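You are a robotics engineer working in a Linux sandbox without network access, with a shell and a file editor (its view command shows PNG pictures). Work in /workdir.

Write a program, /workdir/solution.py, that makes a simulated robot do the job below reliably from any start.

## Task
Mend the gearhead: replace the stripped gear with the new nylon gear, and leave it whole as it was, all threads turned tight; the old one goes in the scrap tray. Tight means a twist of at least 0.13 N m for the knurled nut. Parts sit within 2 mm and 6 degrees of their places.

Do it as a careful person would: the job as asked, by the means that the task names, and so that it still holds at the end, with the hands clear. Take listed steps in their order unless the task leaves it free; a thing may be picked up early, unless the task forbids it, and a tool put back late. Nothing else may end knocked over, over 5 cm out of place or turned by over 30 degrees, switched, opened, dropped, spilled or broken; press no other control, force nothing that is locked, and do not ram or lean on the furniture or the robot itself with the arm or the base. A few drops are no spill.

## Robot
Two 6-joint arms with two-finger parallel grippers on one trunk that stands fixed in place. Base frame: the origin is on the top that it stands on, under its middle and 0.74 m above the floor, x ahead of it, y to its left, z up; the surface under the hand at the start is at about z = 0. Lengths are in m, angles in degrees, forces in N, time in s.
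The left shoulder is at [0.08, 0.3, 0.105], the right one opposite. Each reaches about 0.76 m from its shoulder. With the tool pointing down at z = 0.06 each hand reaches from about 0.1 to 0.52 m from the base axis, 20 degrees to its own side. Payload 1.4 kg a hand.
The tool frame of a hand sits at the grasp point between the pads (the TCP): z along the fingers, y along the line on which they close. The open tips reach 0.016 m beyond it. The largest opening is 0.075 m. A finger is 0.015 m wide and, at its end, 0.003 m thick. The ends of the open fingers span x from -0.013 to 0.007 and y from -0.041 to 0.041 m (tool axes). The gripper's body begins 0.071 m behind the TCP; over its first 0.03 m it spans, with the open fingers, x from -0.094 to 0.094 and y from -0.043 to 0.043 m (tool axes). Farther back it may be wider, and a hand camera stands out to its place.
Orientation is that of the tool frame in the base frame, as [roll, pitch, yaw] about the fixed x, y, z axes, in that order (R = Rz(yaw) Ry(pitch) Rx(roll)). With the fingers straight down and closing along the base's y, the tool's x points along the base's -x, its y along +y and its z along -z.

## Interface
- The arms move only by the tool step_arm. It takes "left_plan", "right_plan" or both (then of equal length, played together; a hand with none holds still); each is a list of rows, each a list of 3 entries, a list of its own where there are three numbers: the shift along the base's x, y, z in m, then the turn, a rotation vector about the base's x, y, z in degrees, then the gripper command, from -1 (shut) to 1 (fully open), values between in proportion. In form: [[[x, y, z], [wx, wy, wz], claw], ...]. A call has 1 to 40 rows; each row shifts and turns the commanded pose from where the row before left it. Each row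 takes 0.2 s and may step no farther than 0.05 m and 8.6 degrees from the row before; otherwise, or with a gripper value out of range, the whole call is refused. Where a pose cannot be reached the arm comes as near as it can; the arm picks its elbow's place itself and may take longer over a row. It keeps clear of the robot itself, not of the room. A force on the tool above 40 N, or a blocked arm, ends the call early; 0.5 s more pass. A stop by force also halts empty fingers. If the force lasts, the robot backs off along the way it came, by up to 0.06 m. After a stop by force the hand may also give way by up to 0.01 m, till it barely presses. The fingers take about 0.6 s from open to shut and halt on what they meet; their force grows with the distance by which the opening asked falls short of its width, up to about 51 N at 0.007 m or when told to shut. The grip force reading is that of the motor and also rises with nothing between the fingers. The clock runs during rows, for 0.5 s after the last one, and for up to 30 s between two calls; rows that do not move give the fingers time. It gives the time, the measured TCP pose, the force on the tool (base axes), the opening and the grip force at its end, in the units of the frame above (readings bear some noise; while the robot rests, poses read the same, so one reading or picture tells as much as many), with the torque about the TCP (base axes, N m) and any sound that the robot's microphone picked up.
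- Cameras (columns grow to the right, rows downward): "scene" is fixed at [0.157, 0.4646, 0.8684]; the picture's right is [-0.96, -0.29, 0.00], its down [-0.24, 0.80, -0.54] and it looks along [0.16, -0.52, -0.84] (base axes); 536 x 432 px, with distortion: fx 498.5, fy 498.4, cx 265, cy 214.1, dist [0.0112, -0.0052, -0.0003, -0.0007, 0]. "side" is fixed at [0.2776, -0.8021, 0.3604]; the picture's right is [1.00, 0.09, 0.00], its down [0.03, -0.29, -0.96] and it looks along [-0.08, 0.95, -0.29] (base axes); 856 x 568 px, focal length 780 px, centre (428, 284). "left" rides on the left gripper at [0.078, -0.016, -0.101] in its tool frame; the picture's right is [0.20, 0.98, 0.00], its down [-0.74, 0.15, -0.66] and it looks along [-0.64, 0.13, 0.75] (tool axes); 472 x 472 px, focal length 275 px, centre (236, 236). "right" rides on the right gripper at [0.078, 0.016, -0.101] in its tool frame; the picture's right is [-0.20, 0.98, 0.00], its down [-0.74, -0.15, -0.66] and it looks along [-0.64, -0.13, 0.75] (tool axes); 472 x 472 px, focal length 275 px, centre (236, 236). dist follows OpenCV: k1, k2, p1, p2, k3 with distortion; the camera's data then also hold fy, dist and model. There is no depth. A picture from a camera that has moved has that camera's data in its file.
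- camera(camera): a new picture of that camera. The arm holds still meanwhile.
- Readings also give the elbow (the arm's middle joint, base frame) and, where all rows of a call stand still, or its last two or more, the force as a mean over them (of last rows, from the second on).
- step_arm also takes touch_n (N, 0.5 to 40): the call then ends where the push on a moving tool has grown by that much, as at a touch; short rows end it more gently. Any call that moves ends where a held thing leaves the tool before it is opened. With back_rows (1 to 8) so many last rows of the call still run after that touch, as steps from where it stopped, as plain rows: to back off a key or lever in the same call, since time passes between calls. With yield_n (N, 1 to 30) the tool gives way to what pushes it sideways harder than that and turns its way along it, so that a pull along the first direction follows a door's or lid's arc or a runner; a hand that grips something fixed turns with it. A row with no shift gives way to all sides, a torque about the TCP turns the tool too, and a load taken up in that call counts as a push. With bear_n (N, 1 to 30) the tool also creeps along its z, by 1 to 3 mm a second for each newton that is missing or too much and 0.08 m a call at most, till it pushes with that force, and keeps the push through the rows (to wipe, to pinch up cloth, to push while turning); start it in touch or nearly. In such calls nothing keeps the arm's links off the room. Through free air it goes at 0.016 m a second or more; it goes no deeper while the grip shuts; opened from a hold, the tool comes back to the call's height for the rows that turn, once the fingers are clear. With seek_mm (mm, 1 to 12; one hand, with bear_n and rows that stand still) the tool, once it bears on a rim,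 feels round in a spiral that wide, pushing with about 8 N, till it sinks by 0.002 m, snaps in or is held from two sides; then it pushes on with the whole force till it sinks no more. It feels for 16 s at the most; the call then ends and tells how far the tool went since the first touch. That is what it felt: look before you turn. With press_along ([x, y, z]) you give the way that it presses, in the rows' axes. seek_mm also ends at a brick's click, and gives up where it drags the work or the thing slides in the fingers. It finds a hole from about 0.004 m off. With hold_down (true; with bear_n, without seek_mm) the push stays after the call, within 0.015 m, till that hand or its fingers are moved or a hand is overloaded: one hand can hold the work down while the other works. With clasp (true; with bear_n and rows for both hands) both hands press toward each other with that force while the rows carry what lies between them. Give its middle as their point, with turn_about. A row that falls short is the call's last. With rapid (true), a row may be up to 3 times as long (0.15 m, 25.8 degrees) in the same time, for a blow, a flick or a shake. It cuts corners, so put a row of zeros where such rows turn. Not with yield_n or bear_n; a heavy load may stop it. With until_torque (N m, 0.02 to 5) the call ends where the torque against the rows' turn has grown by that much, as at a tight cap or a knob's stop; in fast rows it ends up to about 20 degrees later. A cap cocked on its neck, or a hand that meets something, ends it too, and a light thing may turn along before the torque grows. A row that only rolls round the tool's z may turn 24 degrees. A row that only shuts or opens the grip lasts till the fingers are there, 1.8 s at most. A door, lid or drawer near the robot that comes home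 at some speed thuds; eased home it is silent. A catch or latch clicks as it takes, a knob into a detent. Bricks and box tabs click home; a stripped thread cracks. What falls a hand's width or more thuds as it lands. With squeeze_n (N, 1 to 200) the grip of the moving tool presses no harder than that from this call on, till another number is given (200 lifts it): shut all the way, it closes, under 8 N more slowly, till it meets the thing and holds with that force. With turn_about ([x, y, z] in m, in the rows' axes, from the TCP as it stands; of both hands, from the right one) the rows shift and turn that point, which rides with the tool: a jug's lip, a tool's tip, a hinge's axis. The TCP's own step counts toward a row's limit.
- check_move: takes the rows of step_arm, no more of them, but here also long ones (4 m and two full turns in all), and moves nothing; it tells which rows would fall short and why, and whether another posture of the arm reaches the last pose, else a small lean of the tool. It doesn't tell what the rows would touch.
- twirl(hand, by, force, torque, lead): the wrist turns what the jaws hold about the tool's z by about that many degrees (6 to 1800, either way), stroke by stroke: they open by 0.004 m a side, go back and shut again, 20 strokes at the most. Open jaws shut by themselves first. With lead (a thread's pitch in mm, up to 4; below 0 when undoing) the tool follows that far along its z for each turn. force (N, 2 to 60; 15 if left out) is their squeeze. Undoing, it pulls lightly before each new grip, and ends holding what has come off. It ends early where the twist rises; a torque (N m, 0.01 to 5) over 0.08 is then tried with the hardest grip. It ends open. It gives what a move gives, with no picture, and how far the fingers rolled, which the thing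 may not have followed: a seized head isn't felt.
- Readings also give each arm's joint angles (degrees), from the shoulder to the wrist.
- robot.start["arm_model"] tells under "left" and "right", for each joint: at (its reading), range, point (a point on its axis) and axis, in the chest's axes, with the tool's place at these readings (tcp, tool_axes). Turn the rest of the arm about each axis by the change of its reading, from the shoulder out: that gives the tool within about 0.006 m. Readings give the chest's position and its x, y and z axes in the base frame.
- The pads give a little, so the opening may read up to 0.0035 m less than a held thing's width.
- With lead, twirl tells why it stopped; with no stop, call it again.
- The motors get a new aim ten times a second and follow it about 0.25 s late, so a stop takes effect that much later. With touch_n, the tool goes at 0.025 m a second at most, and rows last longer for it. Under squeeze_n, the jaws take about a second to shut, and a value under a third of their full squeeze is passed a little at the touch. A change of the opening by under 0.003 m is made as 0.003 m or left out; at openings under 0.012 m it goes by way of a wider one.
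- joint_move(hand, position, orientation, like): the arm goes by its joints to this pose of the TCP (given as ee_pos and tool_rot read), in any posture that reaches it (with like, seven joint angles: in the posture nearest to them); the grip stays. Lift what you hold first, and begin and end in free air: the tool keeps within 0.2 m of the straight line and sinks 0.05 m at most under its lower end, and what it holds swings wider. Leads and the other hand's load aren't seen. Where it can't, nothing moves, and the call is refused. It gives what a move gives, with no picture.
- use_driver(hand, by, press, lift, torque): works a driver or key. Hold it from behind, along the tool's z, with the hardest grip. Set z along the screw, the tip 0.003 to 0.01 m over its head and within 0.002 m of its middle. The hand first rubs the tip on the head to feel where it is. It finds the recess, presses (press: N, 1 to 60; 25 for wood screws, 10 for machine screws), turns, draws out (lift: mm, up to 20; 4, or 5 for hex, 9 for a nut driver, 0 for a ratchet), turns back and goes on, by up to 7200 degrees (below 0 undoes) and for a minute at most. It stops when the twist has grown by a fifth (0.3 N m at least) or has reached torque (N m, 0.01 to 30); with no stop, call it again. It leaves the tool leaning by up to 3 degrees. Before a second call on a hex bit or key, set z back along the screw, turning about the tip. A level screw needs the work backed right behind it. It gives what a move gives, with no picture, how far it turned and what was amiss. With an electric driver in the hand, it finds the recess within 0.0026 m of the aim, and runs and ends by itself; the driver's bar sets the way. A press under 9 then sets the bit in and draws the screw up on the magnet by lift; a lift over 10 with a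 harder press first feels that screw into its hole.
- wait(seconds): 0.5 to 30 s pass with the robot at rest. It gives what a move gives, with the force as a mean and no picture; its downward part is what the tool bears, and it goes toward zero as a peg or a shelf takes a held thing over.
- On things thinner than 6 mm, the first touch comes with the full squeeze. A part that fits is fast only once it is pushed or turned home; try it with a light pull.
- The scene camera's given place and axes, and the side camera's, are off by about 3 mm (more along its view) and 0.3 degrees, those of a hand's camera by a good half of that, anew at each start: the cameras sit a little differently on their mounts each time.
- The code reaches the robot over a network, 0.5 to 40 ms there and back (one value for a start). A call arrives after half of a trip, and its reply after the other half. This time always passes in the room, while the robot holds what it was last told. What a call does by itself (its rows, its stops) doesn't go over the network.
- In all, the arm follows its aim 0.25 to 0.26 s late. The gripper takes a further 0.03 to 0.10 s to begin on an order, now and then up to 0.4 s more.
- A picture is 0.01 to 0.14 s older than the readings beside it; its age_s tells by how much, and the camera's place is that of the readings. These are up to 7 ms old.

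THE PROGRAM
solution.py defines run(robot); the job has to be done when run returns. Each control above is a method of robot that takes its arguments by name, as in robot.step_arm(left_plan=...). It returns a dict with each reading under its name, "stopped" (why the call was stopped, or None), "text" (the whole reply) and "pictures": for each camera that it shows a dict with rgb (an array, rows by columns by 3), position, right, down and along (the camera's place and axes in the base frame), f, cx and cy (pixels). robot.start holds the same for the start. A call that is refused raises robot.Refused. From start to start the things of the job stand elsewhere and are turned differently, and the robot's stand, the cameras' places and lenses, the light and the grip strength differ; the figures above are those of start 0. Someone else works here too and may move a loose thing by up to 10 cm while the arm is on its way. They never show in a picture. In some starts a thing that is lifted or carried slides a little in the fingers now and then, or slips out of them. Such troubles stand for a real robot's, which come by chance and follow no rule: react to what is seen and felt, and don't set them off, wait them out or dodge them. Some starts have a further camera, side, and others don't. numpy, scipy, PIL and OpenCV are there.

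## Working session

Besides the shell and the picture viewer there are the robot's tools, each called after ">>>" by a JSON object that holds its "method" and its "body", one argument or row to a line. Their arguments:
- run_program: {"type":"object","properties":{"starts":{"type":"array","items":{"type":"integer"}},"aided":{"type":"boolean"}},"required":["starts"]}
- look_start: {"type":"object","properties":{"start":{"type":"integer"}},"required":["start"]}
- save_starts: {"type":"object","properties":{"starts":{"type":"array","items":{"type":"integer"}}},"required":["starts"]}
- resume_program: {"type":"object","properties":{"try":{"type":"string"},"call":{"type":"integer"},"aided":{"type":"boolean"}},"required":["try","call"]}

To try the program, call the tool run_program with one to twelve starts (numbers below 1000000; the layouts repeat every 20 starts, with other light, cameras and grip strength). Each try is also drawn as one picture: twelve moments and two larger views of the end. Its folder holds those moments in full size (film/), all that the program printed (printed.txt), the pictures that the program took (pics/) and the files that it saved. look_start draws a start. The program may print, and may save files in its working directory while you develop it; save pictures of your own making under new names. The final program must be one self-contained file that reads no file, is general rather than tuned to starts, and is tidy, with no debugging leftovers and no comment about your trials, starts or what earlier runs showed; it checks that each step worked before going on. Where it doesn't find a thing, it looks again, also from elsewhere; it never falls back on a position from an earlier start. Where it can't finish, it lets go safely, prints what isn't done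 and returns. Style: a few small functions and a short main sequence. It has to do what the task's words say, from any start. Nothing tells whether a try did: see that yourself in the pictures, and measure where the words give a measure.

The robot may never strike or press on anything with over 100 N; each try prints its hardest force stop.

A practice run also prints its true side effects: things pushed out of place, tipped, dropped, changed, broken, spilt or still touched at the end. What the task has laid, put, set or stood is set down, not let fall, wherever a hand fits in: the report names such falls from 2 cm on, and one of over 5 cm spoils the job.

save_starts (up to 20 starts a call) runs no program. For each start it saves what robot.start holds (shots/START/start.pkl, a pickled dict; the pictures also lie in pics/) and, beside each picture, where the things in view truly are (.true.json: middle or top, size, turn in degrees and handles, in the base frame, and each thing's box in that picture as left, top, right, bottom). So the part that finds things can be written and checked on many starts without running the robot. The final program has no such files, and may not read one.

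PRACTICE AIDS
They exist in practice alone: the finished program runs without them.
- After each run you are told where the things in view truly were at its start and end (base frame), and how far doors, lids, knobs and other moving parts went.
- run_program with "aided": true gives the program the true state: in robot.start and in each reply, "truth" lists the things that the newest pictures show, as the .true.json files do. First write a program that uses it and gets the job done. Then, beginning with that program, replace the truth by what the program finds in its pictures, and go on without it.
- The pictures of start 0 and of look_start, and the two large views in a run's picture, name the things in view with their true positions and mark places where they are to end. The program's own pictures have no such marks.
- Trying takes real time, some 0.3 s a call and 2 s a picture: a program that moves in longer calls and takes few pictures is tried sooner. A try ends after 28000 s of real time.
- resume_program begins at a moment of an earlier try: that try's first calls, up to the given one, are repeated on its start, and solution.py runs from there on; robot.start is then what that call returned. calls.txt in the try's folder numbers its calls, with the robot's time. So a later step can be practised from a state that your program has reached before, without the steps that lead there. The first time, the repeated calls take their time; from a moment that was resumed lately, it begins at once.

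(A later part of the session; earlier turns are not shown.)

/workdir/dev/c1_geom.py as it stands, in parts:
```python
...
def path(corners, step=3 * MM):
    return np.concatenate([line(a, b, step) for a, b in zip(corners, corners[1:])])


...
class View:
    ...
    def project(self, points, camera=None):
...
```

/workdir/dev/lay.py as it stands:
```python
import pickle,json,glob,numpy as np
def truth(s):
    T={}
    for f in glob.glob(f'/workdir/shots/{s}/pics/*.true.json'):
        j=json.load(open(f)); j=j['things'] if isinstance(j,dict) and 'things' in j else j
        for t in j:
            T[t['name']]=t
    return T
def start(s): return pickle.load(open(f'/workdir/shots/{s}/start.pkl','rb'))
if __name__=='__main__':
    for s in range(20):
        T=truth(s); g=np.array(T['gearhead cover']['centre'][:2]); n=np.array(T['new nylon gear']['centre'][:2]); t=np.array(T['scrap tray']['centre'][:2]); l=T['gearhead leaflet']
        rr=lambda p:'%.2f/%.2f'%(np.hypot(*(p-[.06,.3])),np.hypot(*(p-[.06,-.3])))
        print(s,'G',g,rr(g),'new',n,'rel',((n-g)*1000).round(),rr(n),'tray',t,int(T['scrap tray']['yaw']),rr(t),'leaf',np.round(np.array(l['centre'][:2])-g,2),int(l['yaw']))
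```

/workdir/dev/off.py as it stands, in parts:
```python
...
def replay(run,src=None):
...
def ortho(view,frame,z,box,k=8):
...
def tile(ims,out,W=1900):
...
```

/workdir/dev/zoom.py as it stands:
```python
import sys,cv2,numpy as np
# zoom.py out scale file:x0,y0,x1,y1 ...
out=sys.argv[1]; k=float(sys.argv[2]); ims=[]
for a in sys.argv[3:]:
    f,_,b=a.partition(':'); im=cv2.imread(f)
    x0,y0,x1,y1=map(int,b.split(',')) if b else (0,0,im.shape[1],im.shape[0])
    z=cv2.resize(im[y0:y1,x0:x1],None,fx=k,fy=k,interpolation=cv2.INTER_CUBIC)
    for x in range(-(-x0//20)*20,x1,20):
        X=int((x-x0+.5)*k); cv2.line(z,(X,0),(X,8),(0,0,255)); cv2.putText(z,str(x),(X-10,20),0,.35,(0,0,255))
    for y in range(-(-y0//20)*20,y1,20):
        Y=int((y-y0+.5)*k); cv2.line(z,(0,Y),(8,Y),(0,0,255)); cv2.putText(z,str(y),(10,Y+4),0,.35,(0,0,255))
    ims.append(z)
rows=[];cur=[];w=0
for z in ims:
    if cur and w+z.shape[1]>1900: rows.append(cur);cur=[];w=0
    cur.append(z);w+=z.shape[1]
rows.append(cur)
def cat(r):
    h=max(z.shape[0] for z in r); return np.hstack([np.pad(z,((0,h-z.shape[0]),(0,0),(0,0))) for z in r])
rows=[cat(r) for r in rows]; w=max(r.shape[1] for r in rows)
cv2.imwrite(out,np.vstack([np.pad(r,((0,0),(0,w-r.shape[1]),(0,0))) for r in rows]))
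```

```bash
cd /workdir; cat > /tmp/a.py <<'E'
import sys; sys.path.insert(0,'/workdir/dev')
import off,cv2,numpy as np,pickle
ns,views,arms,tr=off.replay('010_start16')
print(sorted(views))
ims=[cv2.resize(views[c].rgb[...,::-1],None,fx=1.3,fy=1.3,interpolation=cv2.INTER_CUBIC) for c in (119,121,123,125,128,130)]
off.tile(ims,'pics/z1.png')
ims=[cv2.resize(views[c].rgb[...,::-1],None,fx=1.3,fy=1.3,interpolation=cv2.INTER_CUBIC) for c in (132,134,136)]
off.tile(ims+[views[137].rgb[...,::-1]],'pics/z2.png')
for t in tr[137][2]['truth']+tr[136][2]['truth']: print(t)
E
python3 /tmp/a.py
```

```text
[0, 2, 4, 5, 6, 8, 10, 12, 15, 28, 33, 36, 50, 55, 58, 72, 77, 80, 94, 99, 101, 105, 108, 110, 112, 114, 119, 121, 123, 125, 128, 130, 132, 134, 136, 137]
{'name': 'gearhead cover', 'centre': [0.114, -0.077, 0.017], 'size': [0.136, 0.058, 0.034], 'yaw': -89.0, 'tilt': 0, 'foot_top_z': [0.0, 0.034]}
{'name': 'brass gear', 'centre': [0.27, -0.051, 0.031], 'size': [0.042, 0.042, 0.013], 'yaw': -90.0, 'tilt': 0, 'foot_top_z': [0.025, 0.038]}
{'name': 'new nylon gear', 'centre': [0.37, -0.193, 0.008], 'size': [0.042, 0.042, 0.015], 'yaw': 20.0, 'tilt': 0, 'foot_top_z': [0.0, 0.015]}
{'name': 'output gear', 'centre': [0.27, -0.11, 0.051], 'size': [0.044, 0.044, 0.052], 'yaw': -90.0, 'tilt': 0, 'foot_top_z': [0.025, 0.077]}
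{'name': 'knurled nut', 'centre': [0.189, -0.112, 0.007], 'size': [0.019, 0.019, 0.013], 'yaw': 83.0, 'tilt': 0, 'foot_top_z': [0.0, 0.013]}
{'name': 'knurled nut', 'centre': [0.345, -0.031, 0.007], 'size': [0.019, 0.019, 0.013], 'yaw': 57.0, 'tilt': 0, 'foot_top_z': [0.0, 0.013]}
{'name': 'knurled nut', 'centre': [0.349, -0.079, 0.007], 'size': [0.019, 0.019, 0.013], 'yaw': 71.0, 'tilt': 0, 'foot_top_z': [0.0, 0.013]}
{'name': 'knurled nut', 'centre': [0.189, -0.073, 0.007], 'size': [0.019, 0.019, 0.013], 'yaw': 114.0, 'tilt': 0, 'foot_top_z': [0.0, 0.013]}
{'name': 'stripped gear', 'centre': [0.27, -0.079, 0.039], 'size': [0.042, 0.042, 0.015], 'yaw': -90.0, 'tilt': 0, 'foot_top_z': [0.032, 0.047]}
{'name': 'scrap', 'top': [0.216, 0.151, 0.004], 'size': [0.124, 0.094], 'yaw': -65.0}
{'name': 'parts tray', 'centre': [0.34, -0.41, 0.01], 'size': [0.13, 0.1, 0.02], 'yaw': -90.0, 'tilt': 0, 'foot_top_z': [0.0, 0.02]}
{'name': 'scrap tray', 'centre': [0.216, 0.151, 0.018], 'size': [0.13, 0.1, 0.035], 'yaw': -65.0, 'tilt': 0, 'foot_top_z': [0.0, 0.035]}
{'name': 'gearhead leaflet', 'centre': [0.556, -0.156, 0.133], 'size': [0.42, 0.193, 0.265], 'yaw': -87.0, 'tilt': 0, 'foot_top_z': [0.0, 0.265]}
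{'name': 'taped stock carton', 'centre': [0.645, -0.53, 0.055], 'size': [0.24, 0.16, 0.11], 'yaw': -94.0, 'tilt': 0, 'foot_top_z': [0.0, 0.11]}
{'name': 'gearhead cover', 'centre': [0.114, -0.077, 0.017], 'size': [0.136, 0.058, 0.034], 'yaw': -89.0, 'tilt': 0, 'foot_top_z': [0.0, 0.034]}
{'name': 'brass gear', 'centre': [0.27, -0.051, 0.031], 'size': [0.042, 0.042, 0.013], 'yaw': -90.0, 'tilt': 0, 'foot_top_z': [0.025, 0.038]}
{'name': 'new nylon gear', 'centre': [0.37, -0.193, 0.008], 'size': [0.042, 0.042, 0.015], 'yaw': 20.0, 'tilt': 0, 'foot_top_z': [0.0, 0.015]}
{'name': 'output gear', 'centre': [0.27, -0.11, 0.051], 'size': [0.044, 0.044, 0.052], 'yaw': -90.0, 'tilt': 0, 'foot_top_z': [0.025, 0.077]}
{'name': 'knurled nut', 'centre': [0.189, -0.112, 0.007], 'size': [0.019, 0.019, 0.013], 'yaw': 83.0, 'tilt': 0, 'foot_top_z': [0.0, 0.013]}
{'name': 'knurled nut', 'centre': [0.345, -0.031, 0.007], 'size': [0.019, 0.019, 0.013], 'yaw': 57.0, 'tilt': 0, 'foot_top_z': [0.0, 0.013]}
{'name': 'knurled nut', 'centre': [0.349, -0.079, 0.007], 'size': [0.019, 0.019, 0.013], 'yaw': 71.0, 'tilt': 0, 'foot_top_z': [0.0, 0.013]}
{'name': 'knurled nut', 'centre': [0.189, -0.073, 0.007], 'size': [0.019, 0.019, 0.013], 'yaw': 114.0, 'tilt': 0, 'foot_top_z': [0.0, 0.013]}
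{'name': 'stripped gear', 'centre': [0.27, -0.079, 0.039], 'size': [0.042, 0.042, 0.015], 'yaw': -90.0, 'tilt': 0, 'foot_top_z': [0.032, 0.047]}
{'name': 'scrap', 'top': [0.216, 0.151, 0.004], 'size': [0.124, 0.094], 'yaw': -65.0}
{'name': 'parts tray', 'centre': [0.34, -0.41, 0.01], 'size': [0.13, 0.1, 0.02], 'yaw': -90.0, 'tilt': 0, 'foot_top_z': [0.0, 0.02]}
{'name': 'scrap tray', 'centre': [0.216, 0.151, 0.018], 'size': [0.13, 0.1, 0.035], 'yaw': -65.0, 'tilt': 0, 'foot_top_z': [0.0, 0.035]}
{'name': 'gearhead leaflet', 'centre': [0.556, -0.156, 0.133], 'size': [0.42, 0.193, 0.265], 'yaw': -87.0, 'tilt': 0, 'foot_top_z': [0.0, 0.265]}
{'name': 'taped stock carton', 'centre': [0.645, -0.53, 0.055], 'size': [0.24, 0.16, 0.11], 'yaw': -94.0, 'tilt': 0, 'foot_top_z': [0.0, 0.11]}
```

View /workdir/pics/z1.png

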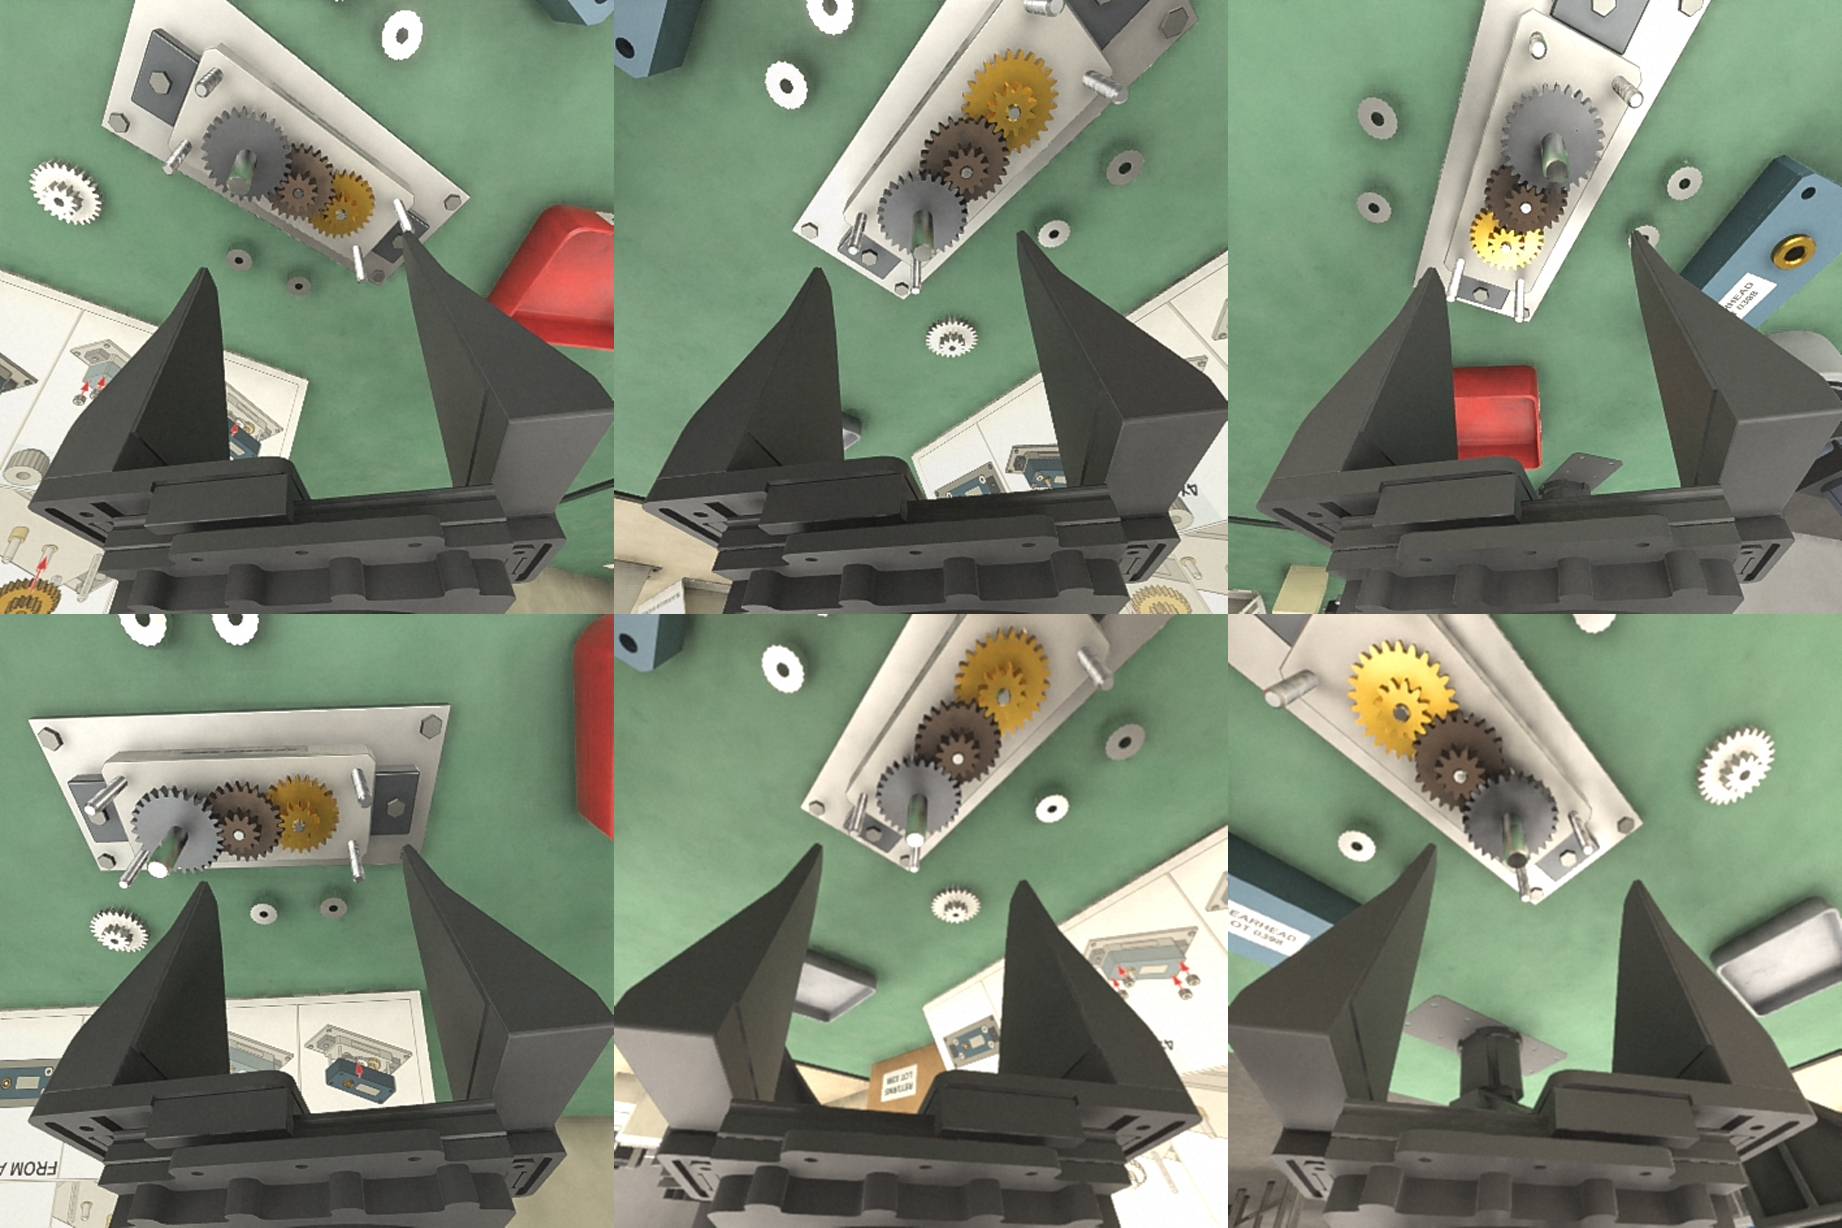

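View /workdir/pics/z2.png

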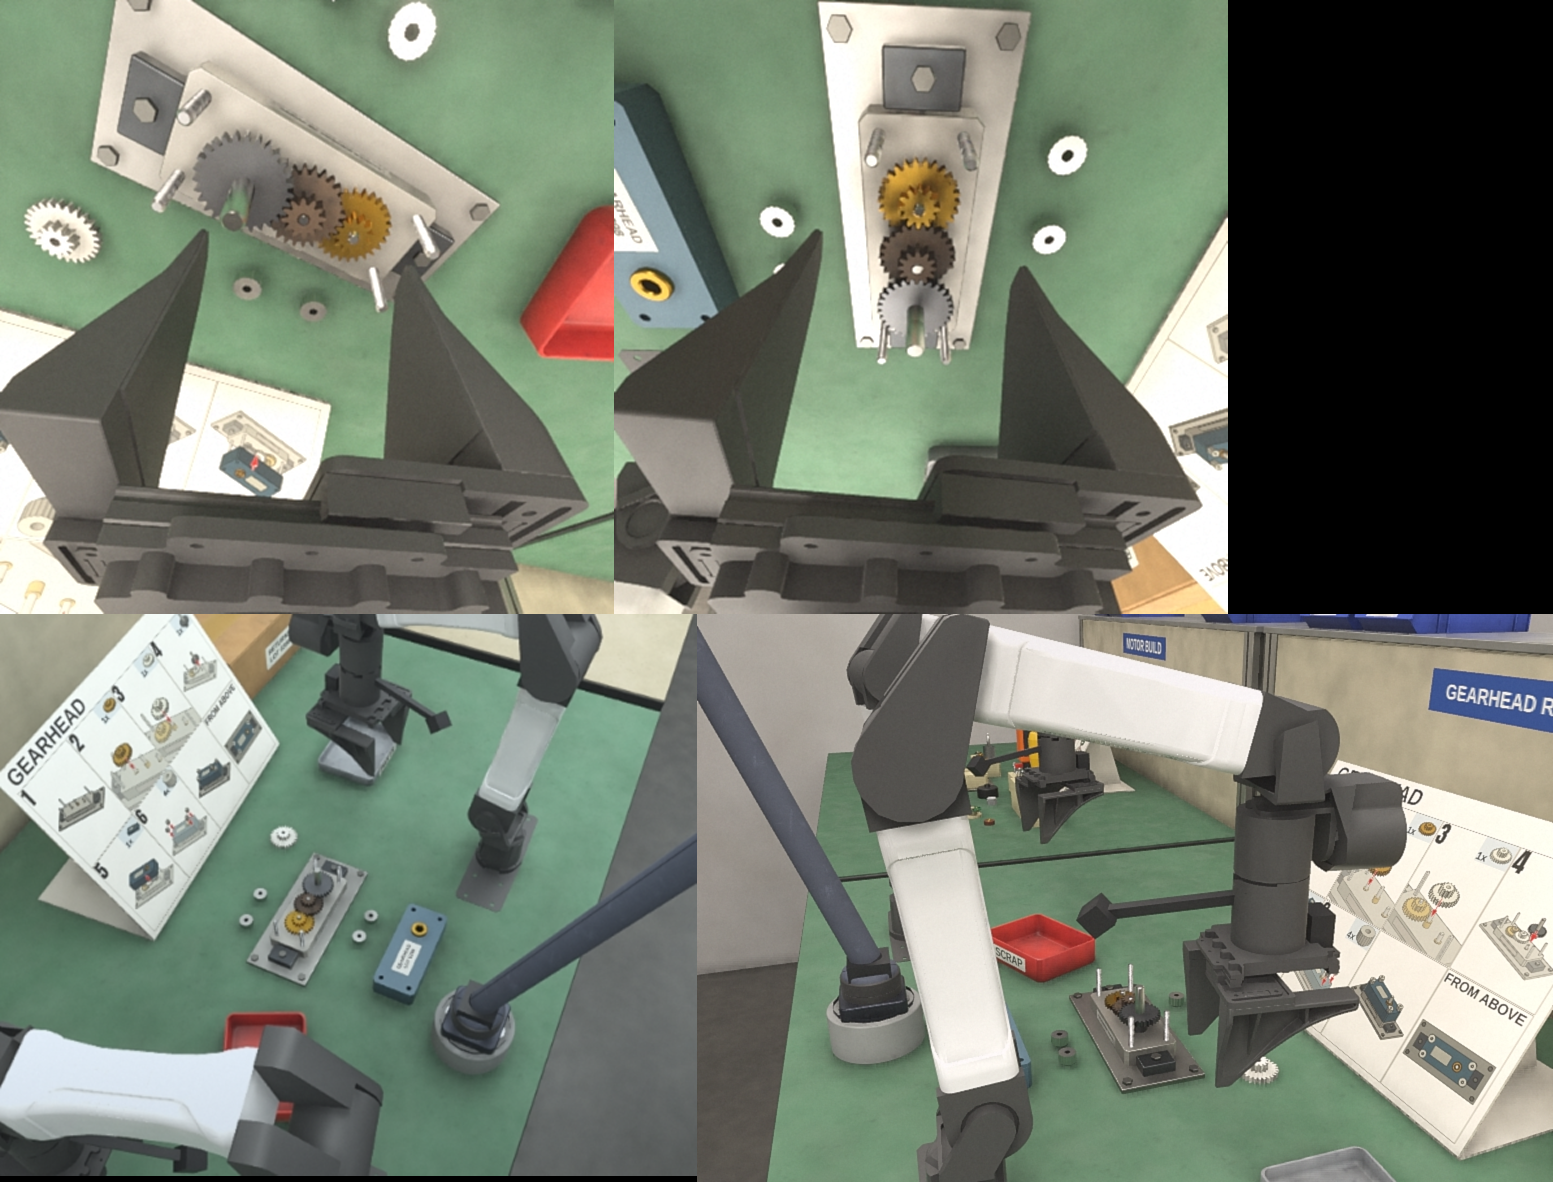

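```bash
cd /workdir; cat > /tmp/a.py <<'E'
import sys; sys.path.insert(0,'/workdir/dev')
import off,cv2,numpy as np,pickle
ns,views,arms,tr=off.replay('010_start16')
J=ns['find_gearhead'](views[0]) if 0 else None
import gc
job=[o for o in gc.get_objects() if type(o).__name__=='Job']
print(len(job))
fr=ns['find_gearhead'](ns['View'](tr[0][2]['pictures']['scene'])); print(fr)
pickle.dump((fr,{c:v.__dict__ for c,v in views.items()}),open('/tmp/v16.pkl','wb'))
ims=[off.ortho(views[c],fr,z,(-28,28,-58,55),8) for c,z in ((123,46),(132,46),(121,38),(134,38))]
off.tile(ims,'pics/z1.png')
E
python3 /tmp/a.py; python3 dev/zoom.py pics/z2.png 4 runs/010_start16/pics/$(ls runs/010_start16/pics | grep side.png | tail -1):630,170,856,420 runs/010_start16/pics/$(ls runs/010_start16/pics | grep side.png | tail -1):350,330,560,490
```

```text
0
[[ 1.     0.004  0.     0.268]
 [-0.004  1.     0.    -0.096]
 [ 0.     0.     1.     0.   ]
 [ 0.     0.     0.     1.   ]]
```

View /workdir/pics/z1.png

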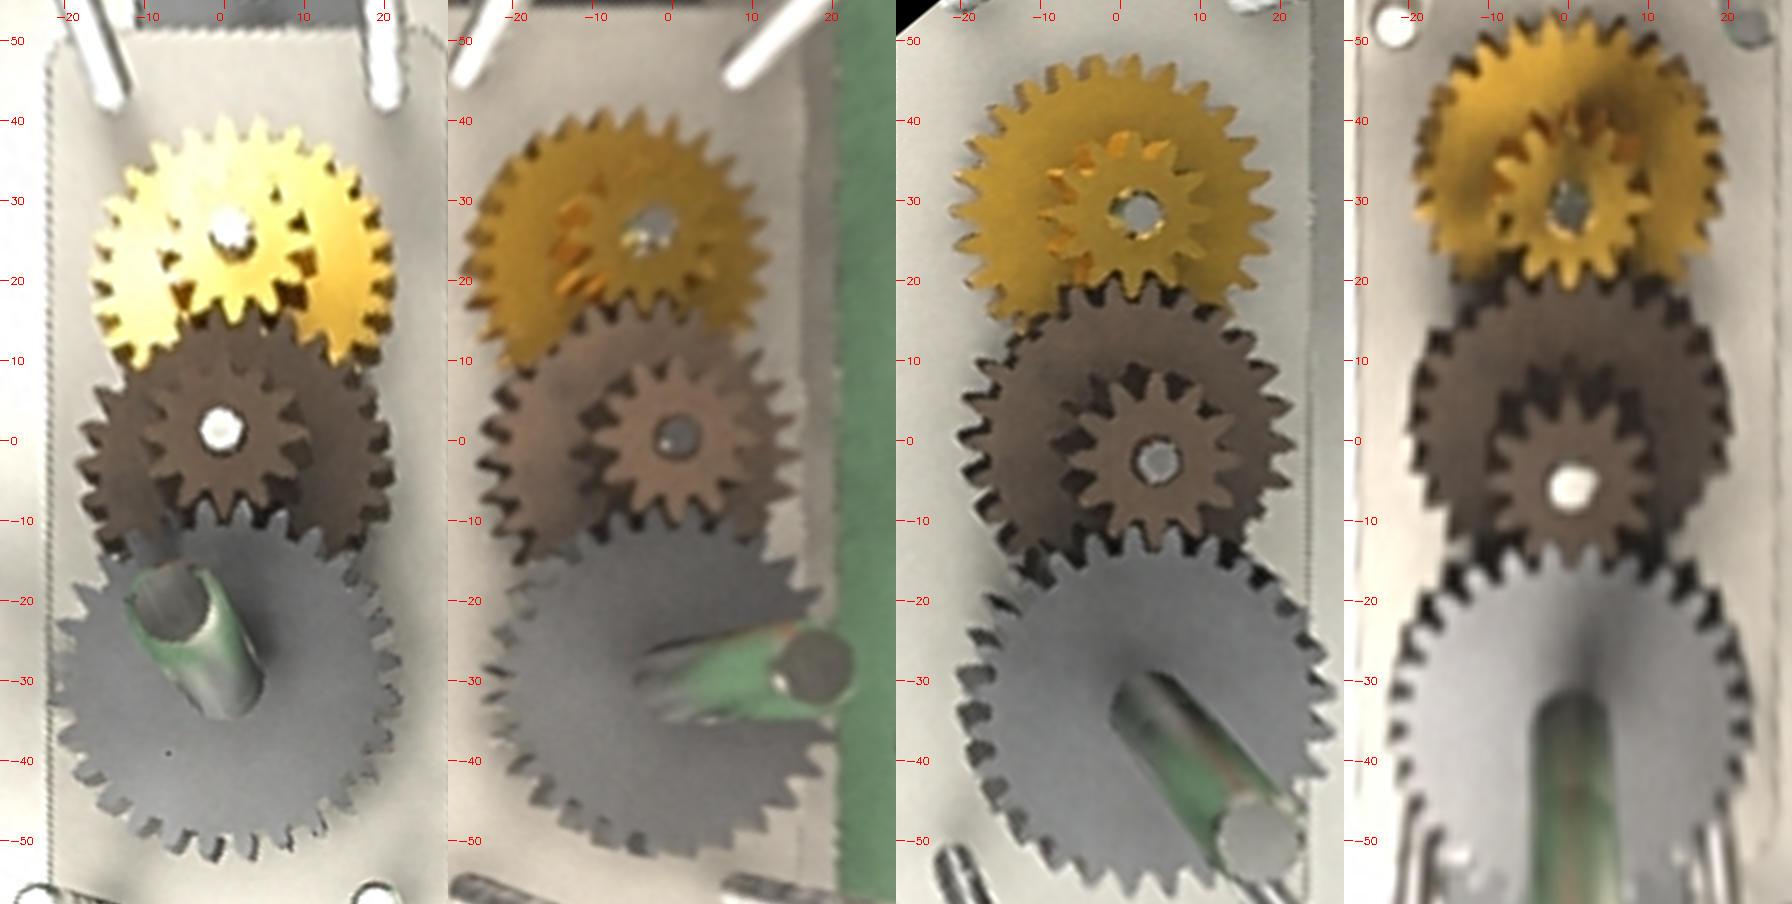

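View /workdir/pics/z2.png

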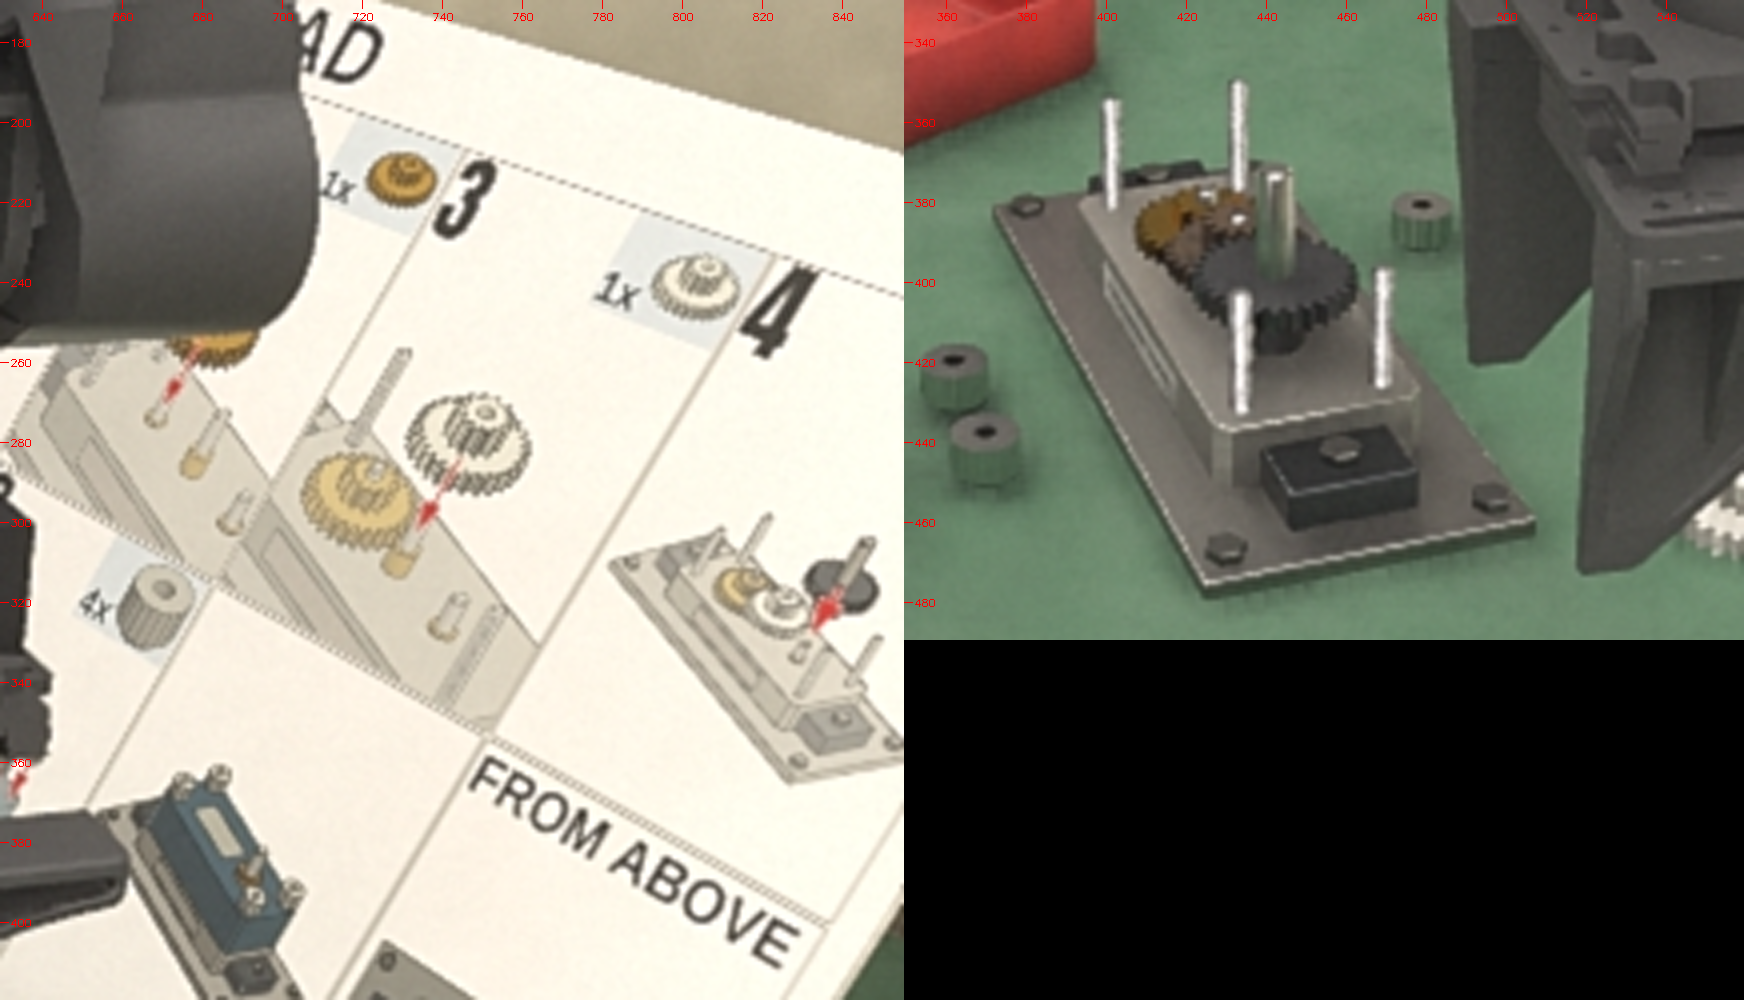

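```bash
cd /workdir; cat > /tmp/a.py <<'E'
import sys; sys.path.insert(0,'/workdir/dev')
import off,cv2,numpy as np,pickle,gc
ns,views,arms,tr=off.replay('010_start16')
fr=ns['find_gearhead'](ns['View'](tr[0][2]['pictures']['scene']))
# count teeth through the spectrum round each gear
for name,c,z,r in (('out',(0,-29.8),46,21),('old wheel',(0,.75),38,19.7),('old pin',(0,.75),47,9.3),('brass wheel',(0,29.3),31,19.7),('brass pin',(0,29.3),38,9.3)):
    S=0
    for k in (119,121,123,125,128,130,132,134):
        v=views[k]; a=np.arange(512)*2*np.pi/512
        P=np.c_[c[0]+r*np.cos(a),c[1]+r*np.sin(a),np.full(512,z)]/1000
        g=ns['sample'](v.image,v.project(ns['apply'](fr,P))[None])[0].mean(1)
        S=S+np.abs(np.fft.rfft(g))[:40]
    print(name,np.argsort(-S[8:])[:4]+8,np.sort(S[8:])[::-1][:4].round())
E
python3 /tmp/a.py; cat dev/cal2.py | head -70
python3 - <<'E'
import sys; sys.path.insert(0,'/workdir/dev')
import lay
for s in (0,1,2,3): print({k:(v.get('centre'),v.get('size'),v.get('yaw')) for k,v in lay.truth(s).items() if 'gear' in k or 'pin' in k})
E
grep -n -i -A25 "truly\|at its start" runs/010_start16/printed.txt | head
```

```text
out [26 27 28 29] [20880. 19985. 19443. 15717.]
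old wheel [25 23 26 27] [22070. 14360. 13828. 13163.]
old pin [12 13 11 14] [20748. 13442. 12836. 10334.]
brass wheel [26 25 27 24] [19190. 18006. 15567. 10727.]
brass pin [12 11 13 14] [28336. 17906. 14331.  9145.]
from vis0 import *
from scipy.optimize import least_squares
def toolview(pic,read,h):
    v=View(pic); R=eul(read[h+'_tool_rot']); v.p=R.T@(v.p-read[h+'_ee_pos']); v.R=R.T@v.R; return v
sn=pickle.load(open('../runs/004_start16/snap001.pkl','rb')); v=toolview(sn['pic'],sn['read'],'right')
def at(P,s,o): return np.array(P)*[1,s,1]+[0,s*o/2,0]
V=[]
for a,b in (((129.5,243),(345,210)),((154.5,205.5),(314.5,176.5)),((158.5,205.5),(310,178)),((166,221),(310.5,197))):
    r=least_squares(lambda P:np.r_[v.project(at(P,-1,.075))-a,v.project(at(P,1,.075))-b],[0,0,0]); V.append(r.x); print(r.x*1000,r.fun)
def onl(u,a,b):
    a=np.array(a);b=np.array(b);t=(b-a)/np.linalg.norm(b-a); return (u-a)@[t[1],-t[0]]
r=least_squares(lambda P:[onl(v.project(at([*P,-.035],-1,.075)),(129.5,243),(90,286)),onl(v.project(at([*P,-.035],1,.075)),(345,210),(399,248))],[0,0]); A=[*r.x,-.035]
r=least_squares(lambda P:[onl(v.project(at([*P,-.022],-1,.075)),(166,221),(173,309)),onl(v.project(at([*P,-.022],1,.075)),(310.5,197),(333,309))],[0,0]); F=[*r.x,-.022]
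V=np.array([A]+V+[F]); print(V*1000)
NS=[14,14,3,8,14]
def outline(V,o):
    k=5 if o>.06 else 3
    return np.concatenate([seg(at(V[i],s,o),at(V[i+1],s,o),trim=.0005 if i==2 else .001,n=NS[i]) for s in(-1,1) for i in range(k)])
D={}
for s in range(20):
    st=pickle.load(open(f'../shots/{s}/start.pkl','rb'))
    for h in('left','right'): D[s,h]=dict(x=np.zeros(6),vs=[(toolview(st['pictures'][h],st,h),st[h+'_opening'])])
for f in glob.glob('../runs/00[34]*/snap*'):
    sn=pickle.load(open(f,'rb'));h=sn['hand']
    if sn['cam']==h and (sn['tag']=='mat' or .005<sn['read'][h+'_opening']<.05):
        D[int(f.split('start')[1].split('/')[0]),h]['vs'].append((toolview(sn['pic'],sn['read'],h),sn['read'][h+'_opening']))
for k,d in D.items():
    v,o=d['vs'][0]; u=v.project(outline(V,o)); sh,_=shift_search(v.img,u[:,0],normals(u),10)
    d['x'][:3]=-v.R[:,:2]@sh/v.f*.13
    d['x'][:3]=fit(v.img,lambda x:v.project(outline(V,o),np.r_[x,0,0,0]),d['x'][:3],[.004]*3,(6,4,3,2,1.5))[0]
    for w,_ in d['vs']: w.p=v.p;w.R=v.R
keys=list(D); N=18+6*len(keys)
for it in range(16):
    H=np.zeros((N,N)); b=np.zeros(N); H[:18,:18]=np.eye(18)/.003**2; rs=[]
    for j,k in enumerate(keys):
        d=D[k]; ix=np.r_[0:18,18+6*j:24+6*j]; pr=1/np.array([.002]*3+[.003]*3)**2*.3
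        H[ix[18:],ix[18:]]+=pr; b[ix[18:]]-=pr*d['x']
        for v,o in d['vs']:
            u=v.project(outline(V,o),d['x']); n=normals(u); off,w=find_edges(v.img,u[:,0],n,2)
            J=[v.project(outline(V+1e-6*e.reshape(6,3),o)[:,0],d['x']) for e in np.eye(18)]+[v.project(outline(V,o)[:,0],d['x']+1e-6*e) for e in np.eye(6)]
            J=((np.array(J)-u[:,0])*n).sum(2).T/1e-6; W=w/(1+(off/.5)**2)**2
            H[np.ix_(ix,ix)]+=J.T@(J*W[:,None]); b[ix]+=J.T@(W*off); rs.append(np.median(np.abs(off)))
    dx=np.linalg.solve(H,b); V+=dx[:18].reshape(6,3)
    for j,k in enumerate(keys): D[k]['x']+=dx[18+6*j:24+6*j]
print(V*1000,np.round(np.percentile(rs,[50,90,100]),2))
X=np.array([D[k]['x'] for k in keys]); Pg=np.array([D[k]['vs'][0][0].p for k in keys]); Pg[::2,1]*=-1; X[::2,1]*=-1
print('mean',X.mean(0)*1000,'std',X.std(0)*1000); print('given',Pg.mean(0),Pg.std(0)); print([np.polyfit(Pg[:,i],X[:,i],1)[0] for i in range(3)])
print((X[:,:3]*1000).round(1).tolist())
print('y by hand',X[::2,1].mean(),X[1::2,1].mean())
pickle.dump((V,{k:D[k]['x'] for k in keys}),open('fing.pkl','wb'))
ims=[]
for k in keys:
    d=D[k]
    for v,o in d['vs']:
        u=v.project(outline(V,o),d['x']); n=normals(u); off,w=find_edges(v.img,u[:,0],n,2)
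        if np.median(np.abs(off))>.2:
            m=len(off)//2
            print(k,o,np.median(np.abs(off)).round(2),np.median(off[:28]).round(2),np.median(off[m:m+28]).round(2))
            ims.append(draw(v,u[:,0],off,None,2)[300:640,150:790])

{'gearhead cover': ([0.32, -0.08, 0.041], [0.136, 0.058, 0.034], -90.0), 'new nylon gear': ([0.258, -0.239, 0.008], [0.042, 0.042, 0.015], -179.0), 'output gear': ([0.32, -0.11, 0.051], [0.044, 0.044, 0.052], -90.0), 'gearhead leaflet': ([0.548, -0.09, 0.133], [0.42, 0.193, 0.265], -102.0)}
{'gearhead cover': ([0.27, -0.08, 0.041], [0.136, 0.058, 0.034], -90.0), 'new nylon gear': ([0.372, 0.007, 0.008], [0.042, 0.042, 0.015], -176.0), 'output gear': ([0.27, -0.11, 0.051], [0.044, 0.044, 0.052], -90.0), 'gearhead leaflet': ([0.578, -0.012, 0.133], [0.42, 0.193, 0.265], -77.0)}
{'gearhead cover': ([0.32, -0.03, 0.041], [0.136, 0.058, 0.034], -90.0), 'new nylon gear': ([0.277, -0.213, 0.008], [0.042, 0.042, 0.015], 15.0), 'output gear': ([0.32, -0.06, 0.051], [0.044, 0.044, 0.052], -90.0), 'gearhead leaflet': ([0.627, -0.024, 0.133], [0.42, 0.193, 0.265], -75.0)}
{'gearhead cover': ([0.22, -0.13, 0.041], [0.136, 0.058, 0.034], -90.0), 'new nylon gear': ([0.3, -0.22, 0.008], [0.042, 0.042, 0.015], -164.0), 'output gear': ([0.22, -0.16, 0.051], [0.044, 0.044, 0.052], -90.0), 'gearhead leaflet': ([0.512, -0.017, 0.133], [0.42, 0.193, 0.265], -78.0)}
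```

```bash
cd /workdir; cat > /tmp/a.py <<'E'
import sys; sys.path.insert(0,'/workdir/dev')
import off,cv2,numpy as np,pickle,gc
ns,views,arms,tr=off.replay('010_start16')
fr=ns['find_gearhead'](ns['View'](tr[0][2]['pictures']['scene']))
a=np.arange(512)*2*np.pi/512
for name,c,z,r in (('out',(0,-29.8),46,21),('old wheel',(0,.75),38,19.7),('old pin',(0,.75),47,9.3),('brass wheel',(0,29.3),31,19.7),('brass pin',(0,29.3),38,9.3)):
    res=[]
    for k in (119,121,123,125,128,130,132,134):
        v=views[k]; best=(0,)
        for dx in np.arange(-3,3.1,.5):
          for dy in np.arange(-3,3.1,.5):
            P=np.c_[c[0]+dx+r*np.cos(a),c[1]+dy+r*np.sin(a),np.full(512,z)]/1000
            g=ns['sample'](v.image,v.project(ns['apply'](fr,P))[None])[0].mean(1)
            S=np.abs(np.fft.rfft(g))[:40]; S[:9]=0
            best=max(best,(S.max(),int(S.argmax()),float(dx),float(dy)))
        res.append(best[1:])
    print(name,res)
ims=[]
for k,z in ((119,6),(121,6),(128,6),(130,6),(132,6),(119,15),(132,15)):
    c=(ns['apply'](ns['inverse'](fr),np.array([.37,-.193,0]))*1000).astype(int)
    c=np.array([100,-113])
    ims.append(off.ortho(views[k],fr,z,(c[0]-35,c[0]+35,c[1]-35,c[1]+35),6))
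off.tile(ims,'pics/z1.png')
E
python3 /tmp/a.py
```

```text
out [(27, -0.5, -2.5), (27, 1.0, -1.0), (27, 0.0, -1.5), (27, -0.5, -1.0), (27, 0.0, 3.0), (27, 1.0, 0.5), (27, -0.5, -1.0), (28, 0.0, 0.5)]
old wheel [(26, -1.5, -3.0), (26, 0.5, -0.5), (9, 1.0, 3.0), (26, -1.0, -0.5), (25, -0.5, 2.5), (26, 1.0, 1.0), (26, -1.5, -1.5), (23, 0.0, 1.0)]
old pin [(12, 0.5, -2.0), (13, 1.5, -2.5), (13, 0.0, -1.5), (13, 0.0, -2.5), (13, 0.0, 2.0), (13, 0.5, -1.0), (12, 0.5, -0.5), (13, 0.0, -1.0)]
brass wheel [(25, -0.5, -1.5), (26, 1.0, -1.0), (26, 0.0, 0.5), (26, -1.0, -1.0), (25, -0.5, 2.5), (26, 0.5, -0.5), (26, -0.5, -1.5), (25, 0.5, 0.5)]
brass pin [(13, 0.5, -0.5), (12, 1.0, -0.5), (11, 0.0, -0.5), (13, 1.0, 0.0), (12, 0.0, 3.0), (12, 0.0, 0.5), (12, -0.5, -2.5), (12, 0.0, 0.5)]
```

View /workdir/pics/z1.png

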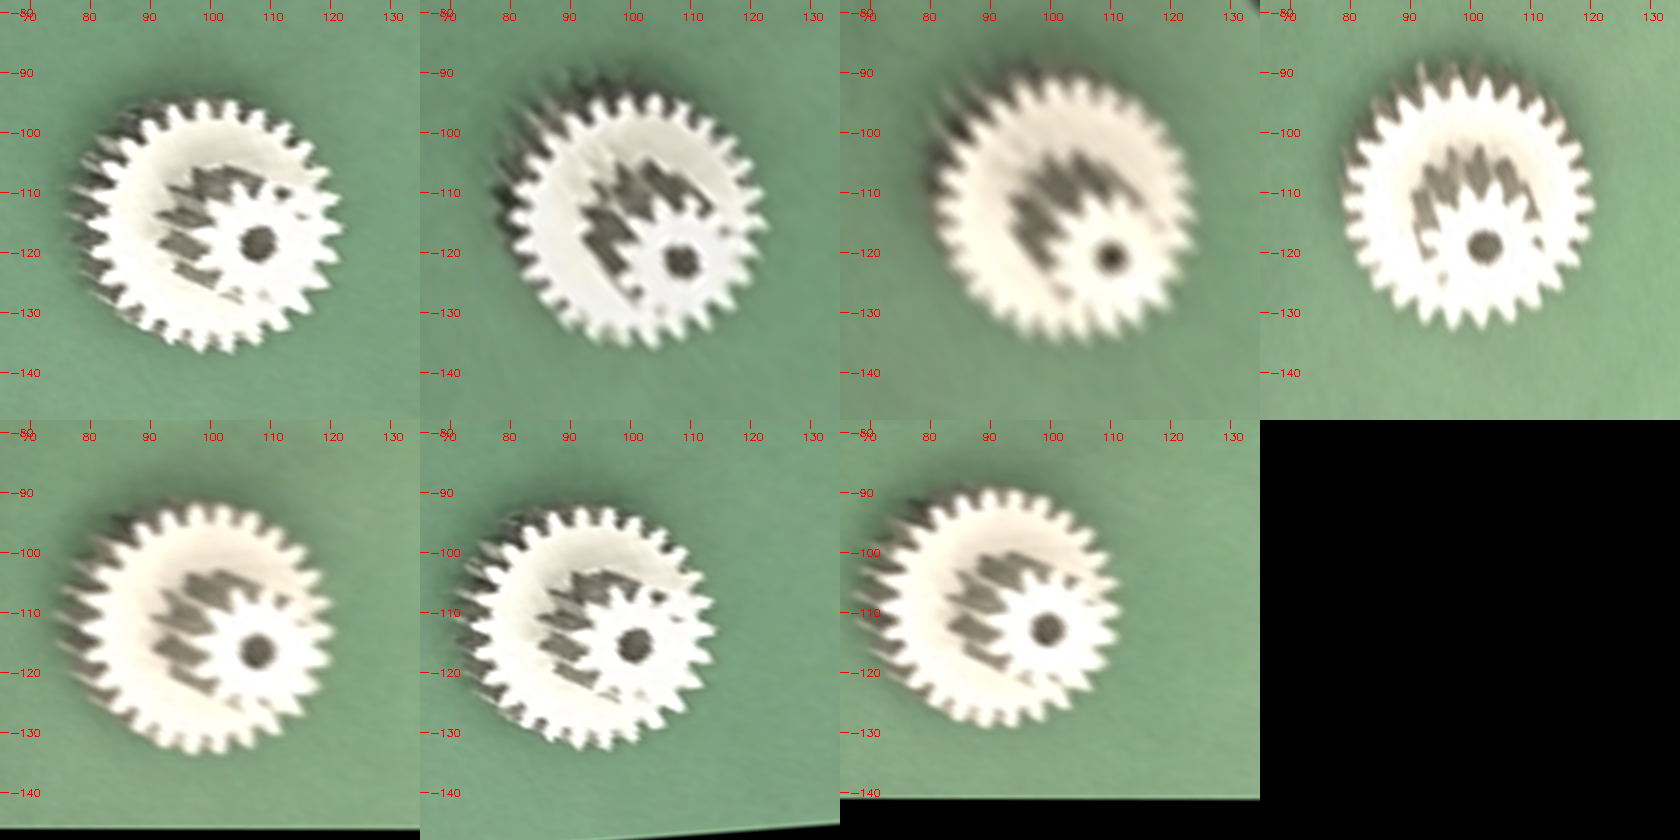

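```bash
cd /workdir; python3 - <<'E'
import sys; sys.path.insert(0,'/workdir/dev')
import off,cv2
off.tile([cv2.imread('runs/010_start16/fits/%03d_locate.jpg'%k)[:600] for k in (119,121,125,128)],'pics/z1.png')
E
```

```text
(no output)
```

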